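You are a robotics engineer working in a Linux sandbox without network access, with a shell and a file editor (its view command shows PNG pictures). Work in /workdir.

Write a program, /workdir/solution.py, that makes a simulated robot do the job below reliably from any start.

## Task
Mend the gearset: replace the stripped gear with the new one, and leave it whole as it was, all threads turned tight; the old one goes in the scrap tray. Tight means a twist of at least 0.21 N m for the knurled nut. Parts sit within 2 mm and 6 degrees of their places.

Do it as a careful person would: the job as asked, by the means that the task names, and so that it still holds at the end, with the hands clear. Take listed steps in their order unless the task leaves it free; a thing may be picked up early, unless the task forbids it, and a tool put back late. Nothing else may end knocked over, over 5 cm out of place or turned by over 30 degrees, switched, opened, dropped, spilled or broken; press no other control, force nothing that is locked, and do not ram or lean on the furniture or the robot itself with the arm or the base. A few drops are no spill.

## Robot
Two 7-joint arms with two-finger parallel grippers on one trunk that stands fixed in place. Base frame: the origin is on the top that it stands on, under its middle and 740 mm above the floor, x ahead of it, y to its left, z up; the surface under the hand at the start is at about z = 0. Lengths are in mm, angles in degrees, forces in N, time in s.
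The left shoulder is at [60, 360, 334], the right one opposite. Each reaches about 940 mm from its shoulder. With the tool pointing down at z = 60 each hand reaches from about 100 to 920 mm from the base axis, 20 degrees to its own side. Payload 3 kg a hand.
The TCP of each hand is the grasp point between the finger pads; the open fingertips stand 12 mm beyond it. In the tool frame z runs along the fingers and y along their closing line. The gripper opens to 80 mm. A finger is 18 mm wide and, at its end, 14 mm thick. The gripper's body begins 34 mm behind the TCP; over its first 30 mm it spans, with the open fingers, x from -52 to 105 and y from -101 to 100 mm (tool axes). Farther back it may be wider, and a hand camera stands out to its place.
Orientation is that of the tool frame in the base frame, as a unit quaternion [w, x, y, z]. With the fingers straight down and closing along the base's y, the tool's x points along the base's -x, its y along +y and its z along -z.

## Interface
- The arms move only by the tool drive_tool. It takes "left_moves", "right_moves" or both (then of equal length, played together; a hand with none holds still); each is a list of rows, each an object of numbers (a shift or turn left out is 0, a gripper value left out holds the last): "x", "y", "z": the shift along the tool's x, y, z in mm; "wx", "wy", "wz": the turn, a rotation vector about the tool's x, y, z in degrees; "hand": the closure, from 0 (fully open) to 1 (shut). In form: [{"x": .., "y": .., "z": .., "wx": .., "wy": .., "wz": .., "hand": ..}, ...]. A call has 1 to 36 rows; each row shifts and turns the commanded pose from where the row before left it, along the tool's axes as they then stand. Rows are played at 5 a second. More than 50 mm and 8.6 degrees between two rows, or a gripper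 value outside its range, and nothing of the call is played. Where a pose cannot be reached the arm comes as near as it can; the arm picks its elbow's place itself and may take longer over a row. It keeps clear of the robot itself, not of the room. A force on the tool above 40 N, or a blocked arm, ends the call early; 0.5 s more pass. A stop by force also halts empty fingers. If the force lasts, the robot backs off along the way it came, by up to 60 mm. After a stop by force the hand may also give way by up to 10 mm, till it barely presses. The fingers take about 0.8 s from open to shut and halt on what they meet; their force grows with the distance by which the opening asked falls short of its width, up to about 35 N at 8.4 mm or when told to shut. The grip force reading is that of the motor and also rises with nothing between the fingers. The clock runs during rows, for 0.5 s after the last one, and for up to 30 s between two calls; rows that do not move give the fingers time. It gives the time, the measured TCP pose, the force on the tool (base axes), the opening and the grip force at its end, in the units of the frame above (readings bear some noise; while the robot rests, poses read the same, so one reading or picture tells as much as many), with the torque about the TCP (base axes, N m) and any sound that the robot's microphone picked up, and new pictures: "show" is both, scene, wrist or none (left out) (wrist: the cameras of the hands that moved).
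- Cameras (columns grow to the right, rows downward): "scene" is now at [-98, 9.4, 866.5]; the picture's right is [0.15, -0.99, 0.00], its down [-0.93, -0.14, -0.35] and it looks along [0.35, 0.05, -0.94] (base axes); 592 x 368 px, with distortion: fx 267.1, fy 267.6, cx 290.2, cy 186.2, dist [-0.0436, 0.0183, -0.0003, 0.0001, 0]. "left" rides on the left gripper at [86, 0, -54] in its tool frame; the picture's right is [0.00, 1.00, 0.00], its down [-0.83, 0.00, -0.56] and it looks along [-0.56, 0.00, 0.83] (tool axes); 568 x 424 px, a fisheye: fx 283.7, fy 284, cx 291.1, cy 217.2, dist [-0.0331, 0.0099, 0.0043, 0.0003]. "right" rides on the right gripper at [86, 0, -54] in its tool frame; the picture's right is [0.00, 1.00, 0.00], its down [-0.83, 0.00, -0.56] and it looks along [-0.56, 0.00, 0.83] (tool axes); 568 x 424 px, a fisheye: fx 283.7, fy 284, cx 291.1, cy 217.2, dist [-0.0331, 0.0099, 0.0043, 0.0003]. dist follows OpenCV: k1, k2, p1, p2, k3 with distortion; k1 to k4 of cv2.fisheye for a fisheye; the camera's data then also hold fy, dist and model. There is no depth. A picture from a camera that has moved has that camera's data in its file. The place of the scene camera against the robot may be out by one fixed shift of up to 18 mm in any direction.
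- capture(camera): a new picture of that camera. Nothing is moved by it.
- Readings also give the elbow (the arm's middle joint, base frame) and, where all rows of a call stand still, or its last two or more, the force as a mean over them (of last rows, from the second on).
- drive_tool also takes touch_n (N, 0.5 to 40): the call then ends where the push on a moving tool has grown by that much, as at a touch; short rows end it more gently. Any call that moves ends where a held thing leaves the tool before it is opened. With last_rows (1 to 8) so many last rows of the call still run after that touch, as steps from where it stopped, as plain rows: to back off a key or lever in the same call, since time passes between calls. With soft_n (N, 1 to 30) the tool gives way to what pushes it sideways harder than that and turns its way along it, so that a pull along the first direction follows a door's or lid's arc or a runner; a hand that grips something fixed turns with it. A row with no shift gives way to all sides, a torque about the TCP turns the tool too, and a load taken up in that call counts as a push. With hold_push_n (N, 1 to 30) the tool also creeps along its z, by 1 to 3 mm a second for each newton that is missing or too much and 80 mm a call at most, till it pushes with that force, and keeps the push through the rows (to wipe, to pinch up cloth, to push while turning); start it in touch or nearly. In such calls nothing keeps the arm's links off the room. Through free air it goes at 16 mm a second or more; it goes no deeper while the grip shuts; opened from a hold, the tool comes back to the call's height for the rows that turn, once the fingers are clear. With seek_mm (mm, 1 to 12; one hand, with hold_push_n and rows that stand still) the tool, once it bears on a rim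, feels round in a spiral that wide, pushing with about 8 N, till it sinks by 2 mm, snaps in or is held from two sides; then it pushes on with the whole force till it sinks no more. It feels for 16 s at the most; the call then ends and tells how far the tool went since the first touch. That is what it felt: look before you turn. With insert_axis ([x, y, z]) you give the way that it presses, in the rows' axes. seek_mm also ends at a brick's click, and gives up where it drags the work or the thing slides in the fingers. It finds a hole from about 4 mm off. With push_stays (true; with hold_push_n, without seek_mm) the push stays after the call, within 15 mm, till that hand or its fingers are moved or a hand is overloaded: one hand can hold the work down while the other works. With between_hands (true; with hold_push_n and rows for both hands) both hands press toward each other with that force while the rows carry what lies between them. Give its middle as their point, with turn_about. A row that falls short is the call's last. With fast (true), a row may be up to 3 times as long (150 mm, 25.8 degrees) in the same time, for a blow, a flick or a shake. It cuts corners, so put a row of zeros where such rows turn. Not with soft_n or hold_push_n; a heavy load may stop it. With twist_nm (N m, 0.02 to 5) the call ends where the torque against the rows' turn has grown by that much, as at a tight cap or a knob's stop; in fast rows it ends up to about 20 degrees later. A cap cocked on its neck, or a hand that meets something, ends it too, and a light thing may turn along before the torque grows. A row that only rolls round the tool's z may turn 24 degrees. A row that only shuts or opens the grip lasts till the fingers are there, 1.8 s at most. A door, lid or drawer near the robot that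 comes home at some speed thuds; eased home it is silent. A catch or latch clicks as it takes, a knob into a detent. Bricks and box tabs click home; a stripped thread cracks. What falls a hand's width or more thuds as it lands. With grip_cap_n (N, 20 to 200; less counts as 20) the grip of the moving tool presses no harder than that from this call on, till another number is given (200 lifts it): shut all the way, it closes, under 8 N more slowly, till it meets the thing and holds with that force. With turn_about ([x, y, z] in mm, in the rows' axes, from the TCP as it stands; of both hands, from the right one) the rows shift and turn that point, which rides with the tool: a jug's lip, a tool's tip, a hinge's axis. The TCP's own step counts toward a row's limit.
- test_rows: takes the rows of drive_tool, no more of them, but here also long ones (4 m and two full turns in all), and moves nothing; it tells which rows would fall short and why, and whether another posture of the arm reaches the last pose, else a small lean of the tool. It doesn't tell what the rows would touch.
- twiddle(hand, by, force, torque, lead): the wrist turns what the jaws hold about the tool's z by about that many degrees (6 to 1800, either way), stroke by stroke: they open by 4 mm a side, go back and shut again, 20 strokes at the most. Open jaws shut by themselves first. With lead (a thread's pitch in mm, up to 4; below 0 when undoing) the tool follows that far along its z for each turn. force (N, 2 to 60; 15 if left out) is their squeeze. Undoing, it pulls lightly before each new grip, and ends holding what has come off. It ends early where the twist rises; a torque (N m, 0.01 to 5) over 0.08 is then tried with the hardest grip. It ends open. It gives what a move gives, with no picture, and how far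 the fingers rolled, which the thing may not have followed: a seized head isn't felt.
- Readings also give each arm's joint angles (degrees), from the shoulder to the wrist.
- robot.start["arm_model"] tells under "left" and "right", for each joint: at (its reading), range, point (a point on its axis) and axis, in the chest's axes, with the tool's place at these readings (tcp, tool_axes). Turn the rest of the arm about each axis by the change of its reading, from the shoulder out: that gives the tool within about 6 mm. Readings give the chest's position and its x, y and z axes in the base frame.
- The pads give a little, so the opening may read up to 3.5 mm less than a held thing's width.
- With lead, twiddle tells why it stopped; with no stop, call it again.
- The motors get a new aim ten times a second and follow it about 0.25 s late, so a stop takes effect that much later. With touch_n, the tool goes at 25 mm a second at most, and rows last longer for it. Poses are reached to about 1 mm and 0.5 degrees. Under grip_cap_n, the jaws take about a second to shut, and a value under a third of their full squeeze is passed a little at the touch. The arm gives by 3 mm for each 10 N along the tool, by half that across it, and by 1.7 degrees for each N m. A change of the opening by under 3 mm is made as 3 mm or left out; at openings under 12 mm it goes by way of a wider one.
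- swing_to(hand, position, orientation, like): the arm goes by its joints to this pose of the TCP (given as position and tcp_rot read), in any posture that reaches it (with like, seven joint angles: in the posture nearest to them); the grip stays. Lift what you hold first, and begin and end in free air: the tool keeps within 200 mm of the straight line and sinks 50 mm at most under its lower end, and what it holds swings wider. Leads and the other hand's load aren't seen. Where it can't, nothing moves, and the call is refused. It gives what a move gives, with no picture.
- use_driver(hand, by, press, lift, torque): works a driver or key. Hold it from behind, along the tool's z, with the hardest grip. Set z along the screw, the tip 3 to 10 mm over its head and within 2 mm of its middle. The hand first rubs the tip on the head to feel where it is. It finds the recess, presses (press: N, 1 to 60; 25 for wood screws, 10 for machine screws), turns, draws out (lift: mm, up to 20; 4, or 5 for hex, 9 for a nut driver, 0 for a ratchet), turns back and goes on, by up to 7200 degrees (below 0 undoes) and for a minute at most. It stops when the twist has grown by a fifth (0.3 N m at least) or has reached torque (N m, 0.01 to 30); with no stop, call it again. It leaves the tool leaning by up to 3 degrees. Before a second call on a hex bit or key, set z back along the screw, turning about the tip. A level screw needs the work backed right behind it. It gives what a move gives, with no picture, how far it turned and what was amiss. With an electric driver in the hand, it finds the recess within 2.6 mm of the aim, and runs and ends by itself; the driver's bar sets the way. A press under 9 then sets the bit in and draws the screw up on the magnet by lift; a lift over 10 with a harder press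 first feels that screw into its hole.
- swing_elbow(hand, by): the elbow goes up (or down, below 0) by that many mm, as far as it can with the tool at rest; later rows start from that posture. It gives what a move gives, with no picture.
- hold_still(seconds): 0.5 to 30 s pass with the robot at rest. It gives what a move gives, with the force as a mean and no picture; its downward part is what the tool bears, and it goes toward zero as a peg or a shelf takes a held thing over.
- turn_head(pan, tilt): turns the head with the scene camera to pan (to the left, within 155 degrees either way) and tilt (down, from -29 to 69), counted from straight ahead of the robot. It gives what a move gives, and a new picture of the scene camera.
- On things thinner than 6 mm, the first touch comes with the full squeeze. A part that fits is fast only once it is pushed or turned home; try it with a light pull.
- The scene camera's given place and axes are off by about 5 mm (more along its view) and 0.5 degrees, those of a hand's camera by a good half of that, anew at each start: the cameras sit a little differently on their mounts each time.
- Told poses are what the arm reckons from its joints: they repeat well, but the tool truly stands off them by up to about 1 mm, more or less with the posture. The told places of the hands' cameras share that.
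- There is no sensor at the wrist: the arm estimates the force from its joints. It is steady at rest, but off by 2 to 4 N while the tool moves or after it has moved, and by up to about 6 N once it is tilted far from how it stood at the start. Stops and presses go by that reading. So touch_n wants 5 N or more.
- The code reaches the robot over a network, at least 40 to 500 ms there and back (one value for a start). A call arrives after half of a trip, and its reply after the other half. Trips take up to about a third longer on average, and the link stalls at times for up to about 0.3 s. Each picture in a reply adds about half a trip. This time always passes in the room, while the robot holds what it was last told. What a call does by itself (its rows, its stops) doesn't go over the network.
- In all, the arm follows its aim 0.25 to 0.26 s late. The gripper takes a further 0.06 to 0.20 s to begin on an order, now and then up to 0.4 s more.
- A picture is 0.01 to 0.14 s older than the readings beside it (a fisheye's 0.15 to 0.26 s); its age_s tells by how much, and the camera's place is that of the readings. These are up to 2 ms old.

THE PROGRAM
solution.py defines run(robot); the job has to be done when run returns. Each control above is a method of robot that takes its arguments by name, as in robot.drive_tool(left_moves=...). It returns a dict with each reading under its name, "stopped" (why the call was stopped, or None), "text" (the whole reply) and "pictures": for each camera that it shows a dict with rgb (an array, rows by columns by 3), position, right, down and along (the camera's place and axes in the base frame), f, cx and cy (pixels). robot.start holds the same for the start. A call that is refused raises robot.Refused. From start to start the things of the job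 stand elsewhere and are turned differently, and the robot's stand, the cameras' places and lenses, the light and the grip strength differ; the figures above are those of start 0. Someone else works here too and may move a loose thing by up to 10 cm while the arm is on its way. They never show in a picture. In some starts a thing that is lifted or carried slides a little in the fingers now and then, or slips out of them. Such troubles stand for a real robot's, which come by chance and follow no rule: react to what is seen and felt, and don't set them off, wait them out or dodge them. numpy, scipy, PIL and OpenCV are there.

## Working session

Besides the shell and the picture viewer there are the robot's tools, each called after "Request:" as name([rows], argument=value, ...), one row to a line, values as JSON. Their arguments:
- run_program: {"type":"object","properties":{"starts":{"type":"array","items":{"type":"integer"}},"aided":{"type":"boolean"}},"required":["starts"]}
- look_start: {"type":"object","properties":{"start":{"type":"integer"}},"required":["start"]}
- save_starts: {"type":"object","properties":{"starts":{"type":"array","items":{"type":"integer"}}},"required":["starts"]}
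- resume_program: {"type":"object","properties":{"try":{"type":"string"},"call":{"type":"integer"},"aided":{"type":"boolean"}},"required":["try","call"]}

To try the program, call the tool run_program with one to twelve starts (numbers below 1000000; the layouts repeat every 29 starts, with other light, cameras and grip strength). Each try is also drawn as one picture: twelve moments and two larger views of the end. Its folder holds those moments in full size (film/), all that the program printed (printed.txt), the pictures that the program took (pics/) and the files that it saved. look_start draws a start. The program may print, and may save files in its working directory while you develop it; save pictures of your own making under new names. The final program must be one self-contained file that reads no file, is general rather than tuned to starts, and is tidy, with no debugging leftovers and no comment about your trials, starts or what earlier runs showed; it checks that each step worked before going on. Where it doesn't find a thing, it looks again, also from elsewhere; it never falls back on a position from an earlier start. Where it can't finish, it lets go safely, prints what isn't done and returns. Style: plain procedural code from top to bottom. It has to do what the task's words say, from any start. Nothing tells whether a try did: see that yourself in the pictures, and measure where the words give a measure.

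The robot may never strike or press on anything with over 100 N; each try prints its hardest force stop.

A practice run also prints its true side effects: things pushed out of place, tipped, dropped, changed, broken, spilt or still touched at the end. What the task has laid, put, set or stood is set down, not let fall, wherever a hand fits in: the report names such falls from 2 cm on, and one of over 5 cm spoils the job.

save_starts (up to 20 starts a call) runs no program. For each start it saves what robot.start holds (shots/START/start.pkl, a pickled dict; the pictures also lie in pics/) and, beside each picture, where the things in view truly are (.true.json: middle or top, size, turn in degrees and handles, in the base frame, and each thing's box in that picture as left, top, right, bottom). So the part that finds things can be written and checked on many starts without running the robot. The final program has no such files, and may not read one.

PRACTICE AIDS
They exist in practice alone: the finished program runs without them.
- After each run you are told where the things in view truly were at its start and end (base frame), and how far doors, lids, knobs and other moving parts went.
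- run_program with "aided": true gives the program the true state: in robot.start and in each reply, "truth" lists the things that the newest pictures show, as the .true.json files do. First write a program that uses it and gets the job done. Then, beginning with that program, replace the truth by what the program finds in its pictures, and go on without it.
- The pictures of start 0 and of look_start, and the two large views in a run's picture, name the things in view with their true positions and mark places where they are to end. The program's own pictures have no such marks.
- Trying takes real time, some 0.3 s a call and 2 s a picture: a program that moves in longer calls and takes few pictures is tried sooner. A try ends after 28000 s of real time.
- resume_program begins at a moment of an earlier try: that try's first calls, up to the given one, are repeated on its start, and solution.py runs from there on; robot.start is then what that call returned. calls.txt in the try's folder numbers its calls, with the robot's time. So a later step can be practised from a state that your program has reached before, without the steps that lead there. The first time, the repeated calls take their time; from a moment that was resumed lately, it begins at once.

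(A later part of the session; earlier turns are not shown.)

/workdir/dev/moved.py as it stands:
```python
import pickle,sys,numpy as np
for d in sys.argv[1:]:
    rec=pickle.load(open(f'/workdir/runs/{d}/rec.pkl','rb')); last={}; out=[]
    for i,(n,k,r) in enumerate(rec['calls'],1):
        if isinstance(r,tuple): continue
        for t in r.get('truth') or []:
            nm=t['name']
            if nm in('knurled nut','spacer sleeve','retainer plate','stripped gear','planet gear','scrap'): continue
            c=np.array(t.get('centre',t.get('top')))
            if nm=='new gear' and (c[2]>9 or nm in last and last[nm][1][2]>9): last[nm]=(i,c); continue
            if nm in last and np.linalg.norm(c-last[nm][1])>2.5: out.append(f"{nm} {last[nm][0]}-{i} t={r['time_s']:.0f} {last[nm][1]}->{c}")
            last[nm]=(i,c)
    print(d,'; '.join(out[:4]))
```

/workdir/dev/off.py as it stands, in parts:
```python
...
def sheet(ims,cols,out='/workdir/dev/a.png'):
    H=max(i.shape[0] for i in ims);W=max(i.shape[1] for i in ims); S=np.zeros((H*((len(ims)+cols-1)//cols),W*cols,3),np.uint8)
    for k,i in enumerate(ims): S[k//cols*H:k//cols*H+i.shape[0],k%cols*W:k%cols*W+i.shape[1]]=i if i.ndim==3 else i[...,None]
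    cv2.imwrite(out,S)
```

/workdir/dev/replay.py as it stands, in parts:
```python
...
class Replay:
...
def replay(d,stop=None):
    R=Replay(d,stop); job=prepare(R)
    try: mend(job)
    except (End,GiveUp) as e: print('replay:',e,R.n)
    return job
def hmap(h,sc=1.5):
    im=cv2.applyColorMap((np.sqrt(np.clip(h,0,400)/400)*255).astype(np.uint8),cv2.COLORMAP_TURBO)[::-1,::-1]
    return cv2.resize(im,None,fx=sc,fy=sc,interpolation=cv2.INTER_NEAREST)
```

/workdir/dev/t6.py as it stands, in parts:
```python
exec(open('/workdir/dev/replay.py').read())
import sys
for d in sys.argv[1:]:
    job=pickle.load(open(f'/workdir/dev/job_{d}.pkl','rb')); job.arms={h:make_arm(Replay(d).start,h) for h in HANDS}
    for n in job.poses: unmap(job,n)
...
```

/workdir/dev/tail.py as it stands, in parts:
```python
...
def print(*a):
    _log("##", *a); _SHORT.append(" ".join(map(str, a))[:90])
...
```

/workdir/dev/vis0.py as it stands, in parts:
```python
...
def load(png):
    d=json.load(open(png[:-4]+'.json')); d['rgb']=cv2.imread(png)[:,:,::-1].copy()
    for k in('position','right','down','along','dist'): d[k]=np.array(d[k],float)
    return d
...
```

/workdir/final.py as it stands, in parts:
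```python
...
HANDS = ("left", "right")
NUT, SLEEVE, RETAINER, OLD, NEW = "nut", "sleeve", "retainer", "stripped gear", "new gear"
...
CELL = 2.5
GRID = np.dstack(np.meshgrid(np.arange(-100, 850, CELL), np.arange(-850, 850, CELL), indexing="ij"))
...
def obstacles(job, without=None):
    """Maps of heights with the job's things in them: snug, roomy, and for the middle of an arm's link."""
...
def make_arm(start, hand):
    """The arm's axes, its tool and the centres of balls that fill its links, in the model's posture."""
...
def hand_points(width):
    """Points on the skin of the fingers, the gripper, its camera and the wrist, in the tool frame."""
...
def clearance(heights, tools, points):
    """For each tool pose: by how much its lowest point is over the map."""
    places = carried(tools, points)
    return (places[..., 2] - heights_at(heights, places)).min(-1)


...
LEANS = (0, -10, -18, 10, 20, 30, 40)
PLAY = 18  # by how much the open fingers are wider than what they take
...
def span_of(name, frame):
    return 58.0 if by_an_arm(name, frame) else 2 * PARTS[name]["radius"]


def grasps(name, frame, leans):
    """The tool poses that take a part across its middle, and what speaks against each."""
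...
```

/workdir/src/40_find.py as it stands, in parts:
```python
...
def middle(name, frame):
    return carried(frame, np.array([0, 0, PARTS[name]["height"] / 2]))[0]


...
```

Request:
run_program(starts=[0,1,2,3,4,5,6,7,8,9,10,11], aided=true)

```text
start 0: the program ran to its end; ended at 1031 s after 510 calls; force stops 0; side effects: none; picture: runs/021_start0/film.png
truly, at the start (base frame, mm): new gear middle [113.0, -166.0, 7.0], turned -23.0 degrees; planet gear middle [263.0, 29.0, 72.0], turned -90.0 degrees; planet gear middle [263.0, 91.0, 72.0], turned -90.0 degrees; retainer plate middle [236.0, 60.0, 87.0], turned -90.0 degrees; spacer sleeve middle [245.0, 60.0, 103.0], turned -90.0 degrees; knurled nut middle [245.0, 60.0, 117.0], turned -90.0 degrees; stripped gear middle [209.0, 60.0, 72.0], turned -90.0 degrees; scrap top [267.0, 249.0, 4.0], turned -62.0 degrees; lid middle [690.0, 420.0, 153.0], turned -90.0 degrees; gear leaflet middle [560.0, 32.0, 133.0], turned -98.0 degrees; lubricant can middle [690.0, 420.0, 81.0], turned -90.0 degrees; scrap tray middle [267.0, 249.0, 14.0], turned -62.0 degrees; yellow parts bin middle [620.0, -410.0, 63.0], turned -87.0 degrees
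truly, at the end (base frame, mm): new gear middle [209.0, 60.0, 72.0], turned -165.0 degrees; planet gear middle [263.0, 29.0, 72.0], turned -90.0 degrees; planet gear middle [263.0, 91.0, 72.0], turned -90.0 degrees; retainer plate middle [236.0, 60.0, 87.0], turned -90.0 degrees; spacer sleeve middle [245.0, 60.0, 103.0], turned -61.0 degrees; knurled nut middle [245.0, 60.0, 117.0], turned -114.0 degrees; stripped gear middle [264.0, 248.0, 11.0], turned -90.0 degrees; scrap top [267.0, 249.0, 4.0], turned -62.0 degrees; lid middle [690.0, 420.0, 153.0], turned -90.0 degrees; lubricant can middle [690.0, 420.0, 81.0], turned -90.0 degrees; yellow parts bin middle [620.0, -410.0, 63.0], turned -87.0 degrees
DROP new gear|DROP retainer|DROP retainer|The gearset is mended. cpu 144

start 1: the program ran to its end; ended at 914 s after 435 calls; force stops 0; side effects: none; picture: runs/021_start1/film.png
truly, at the start (base frame, mm): new gear middle [145.0, -212.0, 7.0], turned -22.0 degrees; planet gear middle [213.0, -71.0, 72.0], turned -90.0 degrees; planet gear middle [213.0, -9.0, 72.0], turned -90.0 degrees; retainer plate middle [186.0, -40.0, 87.0], turned -90.0 degrees; knurled nut middle [195.0, -40.0, 117.0], turned -90.0 degrees; stripped gear middle [159.0, -40.0, 72.0], turned -90.0 degrees; scrap top [118.0, 152.0, 4.0], turned -66.0 degrees; lid middle [640.0, 320.0, 153.0], turned -90.0 degrees; gear leaflet middle [476.0, 33.0, 133.0], turned -91.0 degrees; lubricant can middle [640.0, 320.0, 81.0], turned -90.0 degrees; yellow parts bin middle [570.0, -510.0, 63.0], turned -87.0 degrees
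truly, at the end (base frame, mm): new gear middle [159.0, -40.0, 72.0], turned -45.0 degrees; planet gear middle [213.0, -71.0, 72.0], turned -90.0 degrees; planet gear middle [213.0, -9.0, 72.0], turned -90.0 degrees; retainer plate middle [186.0, -40.0, 87.0], turned -90.0 degrees; spacer sleeve middle [195.0, -40.0, 103.0], turned -125.0 degrees; knurled nut middle [195.0, -40.0, 117.0], turned 148.0 degrees; stripped gear middle [121.0, 153.0, 11.0], turned -90.0 degrees; scrap top [118.0, 152.0, 4.0], turned -66.0 degrees; lid middle [640.0, 320.0, 153.0], turned -90.0 degrees; yellow parts bin middle [570.0, -510.0, 63.0], turned -87.0 degrees; lubricant can middle [640.0, 320.0, 81.0], turned -90.0 degrees
DROP new gear|DROP retainer|DROP sleeve|The gearset is mended. cpu 105

start 2: the program ran to its end; ended at 863 s after 433 calls; force stops 0; side effects: gs gear worn was dropped, not set down; picture: runs/021_start2/film.png
truly, at the start (base frame, mm): new gear middle [81.0, -77.0, 7.0], turned 140.0 degrees; planet gear middle [263.0, -121.0, 72.0], turned -90.0 degrees; planet gear middle [263.0, -58.0, 72.0], turned -90.0 degrees; retainer plate middle [236.0, -90.0, 87.0], turned -90.0 degrees; spacer sleeve middle [245.0, -90.0, 103.0], turned -90.0 degrees; knurled nut middle [245.0, -90.0, 117.0], turned -90.0 degrees; stripped gear middle [209.0, -90.0, 72.0], turned -90.0 degrees; scrap top [160.0, 59.0, 4.0], turned -123.0 degrees; lid middle [690.0, 270.0, 153.0], turned -90.0 degrees; enamel mug middle [235.0, -460.0, 40.0], turned -177.0 degrees; gear leaflet middle [517.0, -139.0, 133.0], turned -80.0 degrees; lubricant can middle [690.0, 270.0, 81.0], turned -90.0 degrees; yellow parts bin middle [620.0, -560.0, 63.0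], turned -87.0 degrees
truly, at the end (base frame, mm): new gear middle [81.0, -77.0, 7.0], turned 140.0 degrees; planet gear middle [263.0, -121.0, 72.0], turned -90.0 degrees; planet gear middle [263.0, -58.0, 72.0], turned -90.0 degrees; retainer plate middle [338.0, -278.0, 8.0], turned -75.0 degrees; spacer sleeve middle [299.0, 51.0, 8.0], turned -60.0 degrees; knurled nut middle [320.0, -230.0, 7.0], turned 66.0 degrees; stripped gear middle [149.0, -48.0, 23.0], turned -155.0 degrees; scrap top [159.0, 61.0, 4.0], turned -124.0 degrees; lid middle [690.0, 270.0, 153.0], turned -90.0 degrees; gear leaflet middle [517.0, -139.0, 133.0], turned -80.0 degrees; lubricant can middle [690.0, 270.0, 81.0], turned -90.0 degrees
DROP retainer|DROP stripped gear|Not done: stripped gear was not found cpu 158

start 3: the program ran to its end; ended at 1124 s after 504 calls; force stops 0; side effects: none; picture: runs/021_start3/film.png
truly, at the start (base frame, mm): new gear middle [312.0, -197.0, 7.0], turned 161.0 degrees; planet gear middle [263.0, -71.0, 72.0], turned -90.0 degrees; planet gear middle [263.0, -9.0, 72.0], turned -90.0 degrees; retainer plate middle [236.0, -40.0, 87.0], turned -90.0 degrees; spacer sleeve middle [245.0, -40.0, 103.0], turned -90.0 degrees; knurled nut middle [245.0, -40.0, 117.0], turned -90.0 degrees; stripped gear middle [209.0, -40.0, 72.0], turned -90.0 degrees; scrap top [186.0, 132.0, 4.0], turned -91.0 degrees; gear leaflet middle [565.0, -33.0, 133.0], turned -73.0 degrees; lid middle [690.0, 320.0, 153.0], turned -90.0 degrees; yellow parts bin middle [620.0, -510.0, 63.0], turned -87.0 degrees; lubricant can middle [690.0, 320.0, 81.0], turned -90.0 degrees; enamel mug middle [235.0, -410.0, 40.0], turned -177.0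 degrees
truly, at the end (base frame, mm): new gear middle [209.0, -40.0, 72.0], turned -165.0 degrees; planet gear middle [263.0, -71.0, 72.0], turned -90.0 degrees; planet gear middle [263.0, -9.0, 72.0], turned -90.0 degrees; retainer plate middle [236.0, -40.0, 87.0], turned -90.0 degrees; spacer sleeve middle [245.0, -40.0, 103.0], turned -38.0 degrees; knurled nut middle [245.0, -40.0, 117.0], turned -52.0 degrees; stripped gear middle [184.0, 133.0, 11.0], turned -104.0 degrees; scrap top [186.0, 132.0, 4.0], turned -91.0 degrees; lid middle [690.0, 320.0, 153.0], turned -90.0 degrees; lubricant can middle [690.0, 320.0, 81.0], turned -90.0 degrees; yellow parts bin middle [620.0, -510.0, 63.0], turned -87.0 degrees
DROP sleeve|DROP retainer|DROP retainer|The gearset is mended. cpu 141

start 4: the program ran to its end; ended at 483 s after 279 calls; force stops 0; side effects: none; picture: runs/021_start4/film.png
truly, at the start (base frame, mm): new gear middle [161.0, -116.0, 7.0], turned -159.0 degrees; planet gear middle [213.0, 29.0, 72.0], turned -90.0 degrees; planet gear middle [213.0, 91.0, 72.0], turned -90.0 degrees; retainer plate middle [186.0, 60.0, 87.0], turned -90.0 degrees; spacer sleeve middle [195.0, 60.0, 103.0], turned -90.0 degrees; knurled nut middle [195.0, 60.0, 117.0], turned -90.0 degrees; stripped gear middle [159.0, 60.0, 72.0], turned -90.0 degrees; scrap top [232.0, 286.0, 4.0], turned -93.0 degrees; lid middle [640.0, 420.0, 153.0], turned -90.0 degrees; lubricant can middle [640.0, 420.0, 81.0], turned -90.0 degrees; gear leaflet middle [449.0, 162.0, 133.0], turned -79.0 degrees; scrap tray middle [232.0, 286.0, 14.0], turned -93.0 degrees
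truly, at the end (base frame, mm): new gear middle [294.0, 5.0, 22.0], turned -157.0 degrees; planet gear middle [213.0, 29.0, 72.0], turned -90.0 degrees; planet gear middle [213.0, 91.0, 72.0], turned -90.0 degrees; retainer plate middle [312.0, -105.0, 8.0], turned -120.0 degrees; spacer sleeve middle [298.0, -26.0, 8.0], turned -150.0 degrees; knurled nut middle [284.0, 28.0, 7.0], turned -104.0 degrees; stripped gear middle [231.0, 285.0, 11.0], turned -90.0 degrees; scrap top [232.0, 286.0, 4.0], turned -93.0 degrees; lid middle [640.0, 420.0, 153.0], turned -90.0 degrees; gear leaflet middle [468.0, 211.0, 133.0], turned -70.0 degrees; lubricant can middle [640.0, 420.0, 81.0], turned -90.0 degrees; yellow parts bin middle [570.0, -410.0, 63.0], turned -87.0 degrees
DROP nut|DROP sleeve|DROP new gear|Not done: no hand gets at new gear cpu 69

start 5: the program ran to its end; ended at 490 s after 284 calls; force stops 0; side effects: gs gear worn was dropped, not set down; picture: runs/021_start5/film.png
truly, at the start (base frame, mm): new gear middle [332.0, -243.0, 7.0], turned 75.0 degrees; planet gear middle [263.0, -71.0, 72.0], turned -90.0 degrees; planet gear middle [263.0, -9.0, 72.0], turned -90.0 degrees; retainer plate middle [236.0, -40.0, 87.0], turned -90.0 degrees; spacer sleeve middle [245.0, -40.0, 103.0], turned -90.0 degrees; knurled nut middle [245.0, -40.0, 117.0], turned -90.0 degrees; stripped gear middle [209.0, -40.0, 72.0], turned -90.0 degrees; scrap top [227.0, 152.0, 4.0], turned -110.0 degrees; gear leaflet middle [545.0, 55.0, 133.0], turned -94.0 degrees; lid middle [690.0, 320.0, 153.0], turned -90.0 degrees; lubricant can middle [690.0, 320.0, 81.0], turned -90.0 degrees; enamel mug middle [235.0, -410.0, 40.0], turned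 -177.0 degrees
truly, at the end (base frame, mm): new gear middle [209.0, -40.0, 72.0], turned 136.0 degrees; planet gear middle [263.0, -71.0, 72.0], turned -90.0 degrees; planet gear middle [263.0, -9.0, 72.0], turned -90.0 degrees; retainer plate middle [236.0, -40.0, 87.0], turned -89.0 degrees; spacer sleeve middle [357.0, -134.0, 10.0], turned -107.0 degrees; knurled nut middle [339.0, 56.0, 7.0], turned -99.0 degrees; stripped gear middle [226.0, 118.0, 11.0], turned -90.0 degrees; scrap top [227.0, 152.0, 4.0], turned -110.0 degrees; lid middle [690.0, 320.0, 153.0], turned -90.0 degrees; lubricant can middle [690.0, 320.0, 81.0], turned -90.0 degrees; yellow parts bin middle [620.0, -510.0, 63.0], turned -87.0 degrees
DROP nut|DROP stripped gear|DROP sleeve|Not done: no hand gets at sleeve cpu 67

start 6: the program ran to its end; ended at 368 s after 217 calls; force stops 0; side effects: gs gear worn was dropped, not set down; picture: runs/021_start6/film.png
truly, at the start (base frame, mm): new gear middle [194.0, -254.0, 7.0], turned -106.0 degrees; planet gear middle [263.0, -71.0, 72.0], turned -90.0 degrees; planet gear middle [263.0, -8.0, 72.0], turned -90.0 degrees; retainer plate middle [236.0, -40.0, 87.0], turned -90.0 degrees; spacer sleeve middle [245.0, -40.0, 103.0], turned -90.0 degrees; knurled nut middle [245.0, -40.0, 117.0], turned -90.0 degrees; stripped gear middle [209.0, -40.0, 72.0], turned -90.0 degrees; scrap top [263.0, 152.0, 4.0], turned -96.0 degrees; lid middle [690.0, 320.0, 153.0], turned -90.0 degrees; lubricant can middle [690.0, 320.0, 81.0], turned -90.0 degrees; yellow parts bin middle [620.0, -510.0, 63.0], turned -87.0 degrees; enamel mug middle [235.0, -410.0, 40.0], turned -177.0 degrees; gear leaflet middle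 [450.0, -19.0, 133.0], turned -94.0 degrees
truly, at the end (base frame, mm): new gear middle [194.0, -254.0, 7.0], turned -106.0 degrees; planet gear middle [263.0, -71.0, 72.0], turned -90.0 degrees; planet gear middle [263.0, -8.0, 72.0], turned -90.0 degrees; retainer plate middle [352.0, -335.0, 8.0], turned -59.0 degrees; spacer sleeve middle [141.0, -130.0, 8.0], turned -120.0 degrees; knurled nut middle [304.0, -169.0, 7.0], turned -55.0 degrees; stripped gear middle [326.0, 8.0, 10.0], turned 22.0 degrees; scrap top [263.0, 152.0, 4.0], turned -96.0 degrees; lid middle [690.0, 320.0, 153.0], turned -90.0 degrees; yellow parts bin middle [620.0, -510.0, 63.0], turned -87.0 degrees; lubricant can middle [690.0, 320.0, 81.0], turned -90.0 degrees
DROP nut|DROP stripped gear|Not done: no hand gets at stripped gear cpu 52

start 7: the program ran to its end; ended at 1280 s after 703 calls; force stops 0; side effects: none; picture: runs/021_start7/film.png
truly, at the start (base frame, mm): new gear middle [326.0, -153.0, 7.0], turned -55.0 degrees; planet gear middle [263.0, -71.0, 72.0], turned -90.0 degrees; planet gear middle [263.0, -9.0, 72.0], turned -90.0 degrees; retainer plate middle [236.0, -40.0, 87.0], turned -90.0 degrees; spacer sleeve middle [245.0, -40.0, 103.0], turned -90.0 degrees; knurled nut middle [245.0, -40.0, 117.0], turned -90.0 degrees; stripped gear middle [209.0, -40.0, 72.0], turned -90.0 degrees; scrap top [275.0, 179.0, 4.0], turned -91.0 degrees; lid middle [690.0, 320.0, 153.0], turned -90.0 degrees; lubricant can middle [690.0, 320.0, 81.0], turned -90.0 degrees; gear leaflet middle [546.0, 16.0, 133.0], turned -105.0 degrees; yellow parts bin middle [620.0, -510.0, 63.0], turned -87.0 degrees; enamel mug middle [235.0, -410.0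, 40.0], turned -177.0 degrees
truly, at the end (base frame, mm): new gear middle [309.0, -198.0, 22.0], turned -107.0 degrees; planet gear middle [263.0, -71.0, 72.0], turned -90.0 degrees; planet gear middle [263.0, -9.0, 72.0], turned -90.0 degrees; retainer plate middle [298.0, -201.0, 8.0], turned -76.0 degrees; spacer sleeve middle [380.0, 10.0, 8.0], turned -90.0 degrees; knurled nut middle [360.0, 70.0, 7.0], turned -15.0 degrees; stripped gear middle [282.0, 177.0, 11.0], turned 60.0 degrees; scrap top [275.0, 179.0, 4.0], turned -91.0 degrees; lid middle [690.0, 320.0, 153.0], turned -90.0 degrees; lubricant can middle [690.0, 320.0, 81.0], turned -90.0 degrees
DROP retainer|DROP new gear|hand met something on its way down to new gear|new gear is not where it was|new gear is not where it was|new gear is not where it was|new gear is not where it was|Not done: no hand gets at new gear cpu 258

start 8: the program ran to its end; ended at 1117 s after 518 calls; force stops 0; side effects: none; picture: runs/021_start8/film.png
truly, at the start (base frame, mm): new gear middle [181.0, -196.0, 7.0], turned 40.0 degrees; planet gear middle [263.0, -71.0, 72.0], turned -90.0 degrees; planet gear middle [263.0, -9.0, 72.0], turned -90.0 degrees; retainer plate middle [236.0, -40.0, 87.0], turned -90.0 degrees; spacer sleeve middle [245.0, -40.0, 103.0], turned -90.0 degrees; knurled nut middle [245.0, -40.0, 117.0], turned -90.0 degrees; stripped gear middle [209.0, -40.0, 72.0], turned -90.0 degrees; scrap top [135.0, 141.0, 4.0], turned -80.0 degrees; lid middle [690.0, 320.0, 153.0], turned -90.0 degrees; gear leaflet middle [533.0, -96.0, 133.0], turned -104.0 degrees; yellow parts bin middle [620.0, -510.0, 63.0], turned -87.0 degrees; lubricant can middle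 [690.0, 320.0, 81.0], turned -90.0 degrees; enamel mug middle [235.0, -410.0, 40.0], turned -177.0 degrees
truly, at the end (base frame, mm): new gear middle [208.0, -40.0, 72.0], turned 121.0 degrees; planet gear middle [263.0, -71.0, 72.0], turned -90.0 degrees; planet gear middle [263.0, -9.0, 72.0], turned -90.0 degrees; retainer plate middle [249.0, -48.0, 87.0], turned 30.0 degrees; spacer sleeve middle [245.0, -40.0, 103.0], turned -120.0 degrees; knurled nut middle [245.0, -40.0, 117.0], turned -152.0 degrees; stripped gear middle [120.0, 143.0, 11.0], turned 152.0 degrees; scrap top [135.0, 146.0, 4.0], turned -80.0 degrees; lid middle [690.0, 320.0, 153.0], turned -90.0 degrees; lubricant can middle [690.0, 320.0, 81.0], turned -90.0 degrees; yellow parts bin middle [620.0, -510.0, 63.0], turned -87.0 degrees
DROP stripped gear|DROP new gear|DROP new gear|The gearset is mended. cpu 126

start 9: the program ran to its end; ended at 854 s after 438 calls; force stops 0; side effects: none; picture: runs/021_start9/film.png
truly, at the start (base frame, mm): new gear middle [310.0, -232.0, 7.0], turned 115.0 degrees; planet gear middle [263.0, -71.0, 72.0], turned -90.0 degrees; planet gear middle [263.0, -9.0, 72.0], turned -90.0 degrees; retainer plate middle [236.0, -40.0, 87.0], turned -90.0 degrees; spacer sleeve middle [245.0, -40.0, 103.0], turned -90.0 degrees; knurled nut middle [245.0, -40.0, 117.0], turned -90.0 degrees; stripped gear middle [209.0, -40.0, 72.0], turned -90.0 degrees; scrap top [320.0, 188.0, 4.0], turned -111.0 degrees; lid middle [690.0, 320.0, 153.0], turned -90.0 degrees; gear leaflet middle [520.0, -168.0, 133.0], turned -71.0 degrees; lubricant can middle [690.0, 320.0, 81.0], turned -90.0 degrees; yellow parts bin middle [620.0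, -510.0, 63.0], turned -87.0 degrees
truly, at the end (base frame, mm): new gear middle [209.0, -40.0, 72.0], turned 90.0 degrees; planet gear middle [263.0, -71.0, 72.0], turned -90.0 degrees; planet gear middle [263.0, -9.0, 72.0], turned -90.0 degrees; retainer plate middle [236.0, -40.0, 87.0], turned -90.0 degrees; spacer sleeve middle [245.0, -40.0, 103.0], turned -141.0 degrees; knurled nut middle [245.0, -40.0, 117.0], turned -87.0 degrees; stripped gear middle [326.0, 185.0, 11.0], turned -134.0 degrees; scrap top [320.0, 188.0, 4.0], turned -111.0 degrees; lid middle [690.0, 320.0, 153.0], turned -90.0 degrees; gear leaflet middle [520.0, -168.0, 133.0], turned -71.0 degrees; yellow parts bin middle [620.0, -510.0, 63.0], turned -87.0 degrees; lubricant can middle [690.0, 320.0, 81.0], turned -90.0 degrees
DROP retainer|DROP new gear|new gear is not where it was|DROP new gear|retainer is not where it was|The gearset is mended. cpu 112

start 10: the program ran to its end; ended at 395 s after 223 calls; force stops 0; side effects: none; picture: runs/021_start10/film.png
truly, at the start (base frame, mm): new gear middle [399.0, -200.0, 7.0], turned 101.0 degrees; planet gear middle [263.0, -71.0, 72.0], turned -90.0 degrees; planet gear middle [263.0, -9.0, 72.0], turned -90.0 degrees; retainer plate middle [236.0, -40.0, 87.0], turned -90.0 degrees; spacer sleeve middle [245.0, -40.0, 103.0], turned -90.0 degrees; knurled nut middle [245.0, -40.0, 117.0], turned -90.0 degrees; stripped gear middle [209.0, -40.0, 72.0], turned -90.0 degrees; scrap top [130.0, 166.0, 4.0], turned -80.0 degrees; lid middle [690.0, 320.0, 153.0], turned -90.0 degrees; lubricant can middle [690.0, 320.0, 81.0], turned -90.0 degrees; yellow parts bin middle [620.0, -510.0, 63.0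], turned -87.0 degrees; gear leaflet middle [439.0, 71.0, 133.0], turned -82.0 degrees; enamel mug middle [235.0, -410.0, 40.0], turned -177.0 degrees
truly, at the end (base frame, mm): new gear middle [399.0, -200.0, 7.0], turned 101.0 degrees; planet gear middle [263.0, -71.0, 72.0], turned -90.0 degrees; planet gear middle [263.0, -9.0, 72.0], turned -90.0 degrees; retainer plate middle [297.0, -190.0, 15.0], turned -90.0 degrees; spacer sleeve middle [321.0, -211.0, 8.0], turned -76.0 degrees; knurled nut middle [280.0, -170.0, 7.0], turned 39.0 degrees; stripped gear middle [133.0, 166.0, 11.0], turned -105.0 degrees; scrap top [130.0, 166.0, 4.0], turned -80.0 degrees; lid middle [690.0, 320.0, 153.0], turned -90.0 degrees; lubricant can middle [690.0, 320.0, 81.0], turned -90.0 degrees; yellow parts bin middle [620.0, -510.0, 63.0], turned -87.0 degrees
DROP retainer|Not done: no hand gets at new gear cpu 50

start 11: the program ran to its end; ended at 752 s after 358 calls; force stops 0; side effects: none; picture: runs/021_start11/film.png
truly, at the start (base frame, mm): new gear middle [356.0, 27.0, 7.0], turned 154.0 degrees; planet gear middle [263.0, -71.0, 72.0], turned -90.0 degrees; planet gear middle [263.0, -9.0, 72.0], turned -90.0 degrees; retainer plate middle [236.0, -40.0, 87.0], turned -90.0 degrees; spacer sleeve middle [245.0, -40.0, 103.0], turned -90.0 degrees; knurled nut middle [245.0, -40.0, 117.0], turned -90.0 degrees; stripped gear middle [209.0, -40.0, 72.0], turned -90.0 degrees; scrap top [210.0, 193.0, 4.0], turned -83.0 degrees; lid middle [690.0, 320.0, 153.0], turned -90.0 degrees; gear leaflet middle [525.0, 39.0, 133.0], turned -86.0 degrees; lubricant can middle [690.0, 320.0, 81.0], turned -90.0 degrees; scrap tray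 middle [210.0, 193.0, 14.0], turned -83.0 degrees
truly, at the end (base frame, mm): new gear middle [-44.0, -259.0, 7.0], turned 58.0 degrees; planet gear middle [263.0, -71.0, 72.0], turned -90.0 degrees; planet gear middle [263.0, -9.0, 72.0], turned -89.0 degrees; retainer plate middle [331.0, -271.0, 8.0], turned -89.0 degrees; spacer sleeve middle [320.0, -190.0, 8.0], turned -74.0 degrees; knurled nut middle [139.0, -133.0, 7.0], turned 123.0 degrees; stripped gear middle [209.0, 193.0, 11.0], turned -60.0 degrees; scrap top [210.0, 193.0, 4.0], turned -83.0 degrees; lid middle [690.0, 320.0, 153.0], turned -90.0 degrees; lubricant can middle [690.0, 320.0, 81.0], turned -90.0 degrees
DROP nut|DROP new gear|DROP new gear|Not done: no hand gets at new gear cpu 109
```

```bash
cd /workdir && cat > dev/rd.py <<'EOF'
# replay with drops: rd.py SALT DROPS runs...
exec(open('/workdir/dev/replay.py').read())
_SALT,_DROPS=int(sys.argv[1]),int(sys.argv[2]); _log=lambda *a:None; _SHORT=[]; _r=lambda *a:0; print0=print
exec(open('/workdir/dev/drops.py').read())
for d in sys.argv[3:]:
    _D.clear(); _D['n']=0
    job=replay(d); n=job.robot.n; del job.robot; del job.arms; job.n=n
    pickle.dump(job,open(f'/workdir/dev/job_{d}.pkl','wb'))
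EOF
(OMP_NUM_THREADS=1 python dev/rd.py 1 3 021_start4 021_start5 021_start2 > /tmp/a.log 2>&1 &) ; OMP_NUM_THREADS=1 python dev/rd.py 1 3 021_start6 021_start10 021_start11 > /tmp/b.log 2>&1; sleep 60; grep -v slipped /tmp/a.log /tmp/b.log; python dev/moved.py 021_start4 | head; for k in 4 5 6 10 11; do grep -E "inspect|rank|##" runs/021_start$k/log.txt | tail -4 | cut -c1-200; done
```

```text
/tmp/b.log:replay: no hand gets at the stripped gear 211
/tmp/b.log:replay: no hand gets at the new gear 218
/tmp/b.log:replay: no hand gets at the new gear 352
021_start4 new gear 224-225 t=390 [ 161. -116.    7.]->[ 165. -115.    7.]; gear leaflet 236-237 t=413 [449. 162. 133.]->[468. 211. 133.]
   > inspect new gear at [252.0, 50.0, 60.0] True [300.4, 11.4, 17.9] yaw -54.3 tilt 46.9 true ([294.0, 5.0, 22.0], -157.0, 4)
   > rank left 176->0 
   > rank right 176->0 
## Not done: no hand gets at the new gear
   > inspect sleeve at [364.0, -137.0, 8.0] True [358.2, -138.1, 2.2] yaw -152.6 tilt 23.1 true ([357.0, -134.0, 10.0], -107.0, 90)
   > rank left 348->0 
   > rank right 348->0 
## Not done: no hand gets at the sleeve
   > inspect stripped gear at [288.0, -39.0, 60.0] True [324.4, 4.8, 4.7] yaw -153.2 tilt 16.3 true ([326.0, 8.0, 10.0], 22.0, 172)
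   > rank left 352->0 
   > rank right 352->0 
## Not done: no hand gets at the stripped gear
   > rank right 1728->482 cost 3 at [130.0, 167.0, 17.0] j=[82.0, 18.0, -0.0, 131.0, -0.0, 31.0, -83.0]
   > rank left 336->0 
   > rank right 336->0 
## Not done: no hand gets at the new gear
   > inspect new gear at [413.0, 2.0, 22.0] True [417.9, 69.9, 25.2] yaw 97.2 tilt 66.6 true ([-44.0, -259.0, 7.0], 58.0, 180)
   > rank left 140->0 
   > rank right 140->0 
## Not done: no hand gets at the new gear
```

```bash
cd /workdir && sed -n '/^232 /,/^239 /p' runs/021_start4/log.txt | cut -c1-220; for f in runs/021_start*/log.txt; do grep -B6 "inspect .* True" $f | awk '/best_fit/{split($0,a,"m="); m=substr(a[2],1,4); if(m>best)best=m} /inspect/{print best, $0; best=0}' | sed -E 's/ +> inspect//; s/ at \[[^]]*\] True//; s/yaw [-0-9.]+ //; s/\.0\b//g; s/, /,/g' ; done | cut -c1-120
```

```text
232 drive l t=404 p=[380.6, -170.8, 13.5] w=50.8 F=[0.0, 1.0, 2.0] j=[57, 41, 1, 108, -1, 29, 0] in=[2.0, 0.0, 6.0]/0 {'touch_n': 6} stopped in row 10 (left hand): the force on the tool changed by as much as was asked; t
233 drive l t=405 p=[380.4, -169.8, 13.4] w=68.9 F=[-1.0, 0.0, 1.0] j=[57, 41, 1, 109, -1, 29, 0]  
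234 drive l t=407 p=[380.0, -170.0, 74.5] w=68.9 F=[-1.0, 1.0, -1.0] j=[57, 33, 1, 111, -1, 34, 0]  
235 drive l t=408 p=[379.9, -170.0, 74.1] w=68.9 F=[-2.0, 1.0, -1.0] j=[57, 34, 1, 111, -1, 34, 0] {'show': 'wrist'} 
   > best_fit new gear m=0.68 [379.9, -170.2, 0.1] yaw -0.8 tilt 0.1 true ([380.0, -168.0, 7.0], -136.0, 0)
   > best_fit new gear m=0.68 [379.9, -170.2, 0.1] yaw -0.8 tilt 0.1 true ([380.0, -168.0, 7.0], -136.0, 0)
   > rank left 336->419 cost 195 at [380.0, -170.0, 14.0] j=[59.0, 34.0, -0.0, 111.0, -0.0, 35.0, 6.0]
   > rank right 336->471 cost 6 at [380.0, -170.0, 14.0] j=[31.0, 7.0, 0.0, 161.0, 0.0, 13.0, -6.0]
236 drive r t=410 p=[467.3, -376.3, 486.1] w=68.9 F=[-2.0, -0.0, -1.0] j=[32, -20, -31, 112, 0, 100, 0]  
237 swing l t=413 p=[482.8, 379.2, 435.4] w=68.9 F=[-0.0, -1.0, 0.0] j=[60, -21, -60, 112, 0, 99, 1] like_off=2  
238 swing r t=416 p=[460.0, -170.1, 183.5] w=68.9 F=[-0.0, 1.0, -1.0] j=[28, -3, -3, 147, 0, 35, -10] like_off=1  
239 swing r t=417 p=[379.3, -170.7, 73.6] w=68.9 F=[-0.0, 1.0, -1.0] j=[31, 6, 0, 160, 0, 12, -6] like_off=1  
0.83 new gear [190.5,-83.6,0.2] tilt 0 true ([191,-84,7],-58,0)
0.77 new gear [190.2,-83,0.4] tilt 0 true ([191,-83,7],-59,0)
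0.65 retainer [382.9,91.9,0.1] tilt 0.1 true ([375,87,8],-62,0)
0.70 retainer [370.7,85.6,-0.1] tilt 0.1 true ([366,79,8],-41,0)
0.63 retainer [408.4,99.2,14.9] tilt 179.9 true ([416,93,8],-132,180)
0.79 new gear [147.5,-199.8,0] tilt 0.1 true ([148,-200,7],-27,0)
0.66 retainer [268.6,-194.4,9.3] tilt 20.6 true ([259,-197,15],-87,21)
0.80 sleeve [284.8,34.2,0.3] tilt 0 true ([285,34,8],-95,0)
0.64 retainer [306.8,-191.9,10.8] tilt 22.9 true ([297,-190,15],-90,23)
0.34 nut [284.8,-102.2,11.3] tilt 51.7 true ([139,-133,7],123,180)
0.84 new gear [394.6,-86.5,-0.1] tilt 0.1 true ([395,-87,7],-23,180)
0.45 new gear [417.9,69.9,25.2] tilt 66.6 true ([-44,-259,7],58,180)
0.60 retainer [245.2,-90.3,80] tilt 1 true ([236,-90,87],-90,0)
0.65 retainer [347.7,-276,-0.1] tilt 0 true ([338,-278,8],-75,0)
0.67 sleeve [322.3,-75.7,-0.3] tilt 0 true ([322,-76,8],-57,0)
0.50 stripped gear [208.7,-40,64.6] tilt 0.6 true ([209,-40,72],-89,0)
0.72 retainer [402.5,-111.5,0.1] tilt 0 true ([394,-116,8],-60,0)
0.65 retainer [350.4,-119.4,14.9] tilt 179.9 true ([352,-129,8],-167,180)
0.52 retainer [369.6,-85.4,14.8] tilt 179.9 true ([368,-77,8],11,180)
0.66 nut [284.3,28.2,0.1] tilt 0 true ([284,28,7],-104,0)
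0.76 sleeve [298.8,-25.8,0.4] tilt 0 true ([298,-26,8],-150,0)
0.84 new gear [380.4,-169.3,0.1] tilt 0.1 true ([380,-169,7],-136,0)
0.43 new gear [300.4,11.4,17.9] tilt 46.9 true ([294,5,22],-157,4)
0.60 nut [338.7,55.8,0.3] tilt 0 true ([339,56,7],-99,0)
0.42 stripped gear [226.9,118.5,0.9] tilt 0 true ([226,118,11],-90,0)
0.35 sleeve [358.2,-138.1,2.2] tilt 23.1 true ([357,-134,10],-107,90)
0.54 nut [304.3,-168.7,0.4] tilt 0 true ([304,-169,7],-55,0)
0.48 stripped gear [324.4,4.8,4.7] tilt 16.3 true ([326,8,10],22,172)
0.66 retainer [309.8,-190.8,8] tilt 18.4 true ([300,-194,14],-75,19)
0.32 new gear [448.3,74.6,28.6] tilt 92.3 true ([309,-198,22],-107,0)
0.32 new gear [255.3,-10.2,77.3] tilt 47.4 true ([309,-198,22],-107,0)
0.37 new gear [272.4,-16,79] tilt 48.1 true ([309,-198,22],-107,0)
0.32 new gear [267.1,-15,77.8] tilt 47.1 true ([309,-198,22],-107,0)
0.34 new gear [255.1,-9.7,78.5] tilt 52.5 true ([309,-198,22],-107,0)
0.38 new gear [480.9,87.3,22.3] tilt 86.6 true ([309,-198,22],-107,0)
0.37 stripped gear [178.1,111.2,26.1] tilt 73.5 true ([187,93,35],-101,0)
0.81 new gear [194.4,-183.1,-0] tilt 0 true ([195,-183,7],47,0)
0.80 new gear [194,-182.9,0.1] tilt 0 true ([195,-183,7],47,0)
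0.79 new gear [330,-98.5,-0.1] tilt 0 true ([331,-98,7],105,0)
0.76 new gear [330.2,-98.1,0.1] tilt 0 true ([331,-98,7],105,0)
0.69 retainer [481.3,192.5,-0] tilt 0.1 true ([474,188,8],-53,0)
0.33 new gear [268.2,-14.5,79.2] tilt 56.2 true ([248,-277,7],-169,180)
0.84 new gear [246.3,-277.5,-0.4] tilt 0 true ([248,-277,7],-169,180)
0.79 new gear [220.4,-167.9,-0.2] tilt 0 true ([222,-168,7],-162,180)
0.61 retainer [476,246.3,0.1] tilt 0 true ([468,243,8],-62,0)
```

```bash
cd /workdir && cat > /tmp/t11.py <<'EOF'
exec(open('/workdir/dev/replay.py').read())
ims=[]
for d,name in (('021_start4',NEW),('021_start5',SLEEVE),('021_start6',OLD),('021_start10',NEW)):
    job=pickle.load(open(f'/workdir/dev/job_{d}.pkl','rb')); R=Replay(d); job.arms={h:make_arm(R.start,h) for h in HANDS}
    maps=obstacles(job,name); c=middle(name,job.poses[name]); i,j=((c[:2]-GRID[0,0])/CELL).astype(int)
    im=hmap(maps.snug[i-60:i+60,j-80:j+80],2.5); cv2.circle(im,(200,150),5,(255,255,255),1); ims.append(im)
    goals,costs=grasps(name,job.poses[name],LEANS); cl=clearance(maps.snug,np.array(goals),hand_points(span_of(name,job.poses[name])+PLAY)); print(d,c,cl.max(),(cl>0).sum())
sheet(ims,4)
EOF
python /tmp/t11.py
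```

```text
021_start4 [296.71   7.83  22.73] -9.711097495343687 0
021_start5 [ 357.62 -135.06    9.42] -4.18453468839888 0
021_start6 [325.48   6.42  11.46] -4.530999987623744 0
021_start10 [544. 668.   7.] -296.7 0
```

View /workdir/dev/a.png

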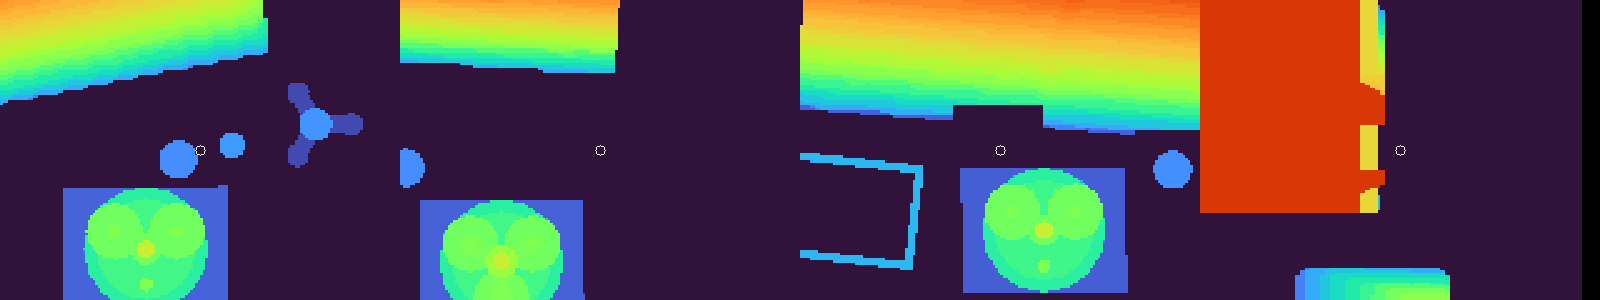

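```bash
cd /workdir; ls; wc -l src/*; cat build.sh; cat src/10_base.py
```

```text
build.sh
dev
final.py
pics
runs
shots
solution.py
src
start0
  110 src/10_base.py
  116 src/20_shapes.py
  189 src/30_fit.py
  216 src/40_find.py
  303 src/50_plan.py
  183 src/60_move.py
  176 src/70_survey.py
  541 src/80_job.py
 1834 total
#!/bin/bash
cd /workdir; cat src/[1-8]*.py > final.py; if [ "$1" = final ]; then cp final.py solution.py; else cat final.py dev/tail.py > solution.py; fi; python -m pyflakes final.py 2>/dev/null; python -c "import ast;ast.parse(open('solution.py').read())"; wc -l final.py
"""Mend the gearset: take off nut, sleeve and retainer, change the stripped gear, build it up again.

Lengths are in mm and angles in degrees. A pose is a 4 x 4 matrix in the base frame.
`job` is a namespace with all that is known: the last readings, the poses of the things and
a map of heights. Things are found by their colour and measured by fitting their edges.
"""
from contextlib import suppress
from types import SimpleNamespace

import cv2
import numpy as np
from scipy import ndimage
from scipy.sparse.csgraph import dijkstra
from scipy.spatial.transform import Rotation

HANDS = ("left", "right")
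NUT, SLEEVE, RETAINER, OLD, NEW = "nut", "sleeve", "retainer", "stripped gear", "new gear"
TRAY, MOTOR = "tray", "motor"

# A part's frame lies in the middle of its lower face. radius: where it is gripped; grip: the
# TCP's height over that face; seat: the height of that face in the gearset; peg: the top of
# the shaft or pin that it goes on; turn: the angle by which its shape repeats.
PARTS = {
    NUT: dict(radius=16.5, height=12.5, grip=13.0, seat=110.6, peg=126, turn=0),
    SLEEVE: dict(radius=10.2, height=15.6, grip=13.5, seat=95.0, peg=126, turn=0),
    RETAINER: dict(radius=13.6, height=15.0, grip=17.0, seat=80.0, peg=126, turn=120),
    OLD: dict(radius=26.0, height=14.0, grip=13.5, seat=65.0, peg=88, turn=0),
    NEW: dict(radius=26.0, height=14.0, grip=13.5, seat=65.0, peg=88, turn=15),
}
SIDED = (NUT, RETAINER)  # these have a right way up
PINS = ((-36.0, 0.0), (18.0, -31.18), (18.0, 31.18))
PITCH, THREAD = 1.75, 10.5  # of the nut: its way for each turn, and its whole way on the thread
TRAY_FLOOR = 4.0
TORQUE = 0.35  # N m; the nut counts as tight from 0.21 on
BENCH = np.array([300.0, 0.0, 0.0])
REST = np.array([0.0, -20, 0, 112, 0, 100, 0])  # the joint angles of an idle arm
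SURVEYS = ([(290, 170, 0, 30), (470, 170, 0, 30), (530, 130, -170, 10), (470, 360, 0, 30)],
           [(380, 130, -90, 20), (330, 450, 0, 30), (560, 250, 0, 30), (470, 360, 0, 30)])
GEARSET_MATCH, TRAY_MATCH, PART_MATCH, HELD_MATCH, FOUND_MATCH = 0.2, 0.2, 0.2, 0.15, 0.28


class GiveUp(Exception):
    """The job cannot be finished."""


class Setback(Exception):
    """A step went wrong; look again and repeat it."""


# ---------------------------------------------------------------- poses

def pose(position=(0, 0, 0), turn=(0, 0, 0)):
    """The pose with this position and this rotation vector."""
    result = np.eye(4)
    result[:3, :3] = cv2.Rodrigues(np.radians(np.asarray(turn, float)))[0]
    result[:3, 3] = position
    return result


def spun(angle):
    return pose(turn=(0, 0, angle))


def raised(frame, by):
    return pose((0, 0, by)) @ frame


def inverse(frame):
    return np.linalg.inv(frame)


def carried(frame, points):
    """Points of a frame (or of a stack of frames) in the frame above it."""
    return points @ np.swapaxes(frame[..., :3, :3], -1, -2) + frame[..., None, :3, 3]


def turn_of(matrix):
    return Rotation.from_matrix(matrix[..., :3, :3]).as_rotvec(degrees=True)


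def tilt_of(frame):
    return np.degrees(np.arccos(np.clip(frame[2, 2], -1, 1)))


def yaw_of(frame):
    return np.degrees(np.arctan2(frame[1, 0], frame[0, 0]))


def apart(one, other):
    return np.linalg.norm(one[:3, 3] - other[:3, 3])


def askew(one, other):
    return np.linalg.norm(turn_of(inverse(one) @ other))


def nudged(frame, step):
    """The frame shifted by step[:3] and turned about its origin by step[3:], in base axes."""
    result = pose(turn=step[3:]) @ frame
    result[:3, 3] = frame[:3, 3] + step[:3]
    return result


def downward(position, yaw, lean=0):
    """A tool pose with the fingers down. At yaw 0 the camera is on the robot's side; lean raises it."""
    return pose(position, (0, 0, yaw)) @ pose(turn=(0, 180 + lean, 0))


MOUNT = pose((86, 0, -54), (0, -34.2, 0)) @ spun(90)
```

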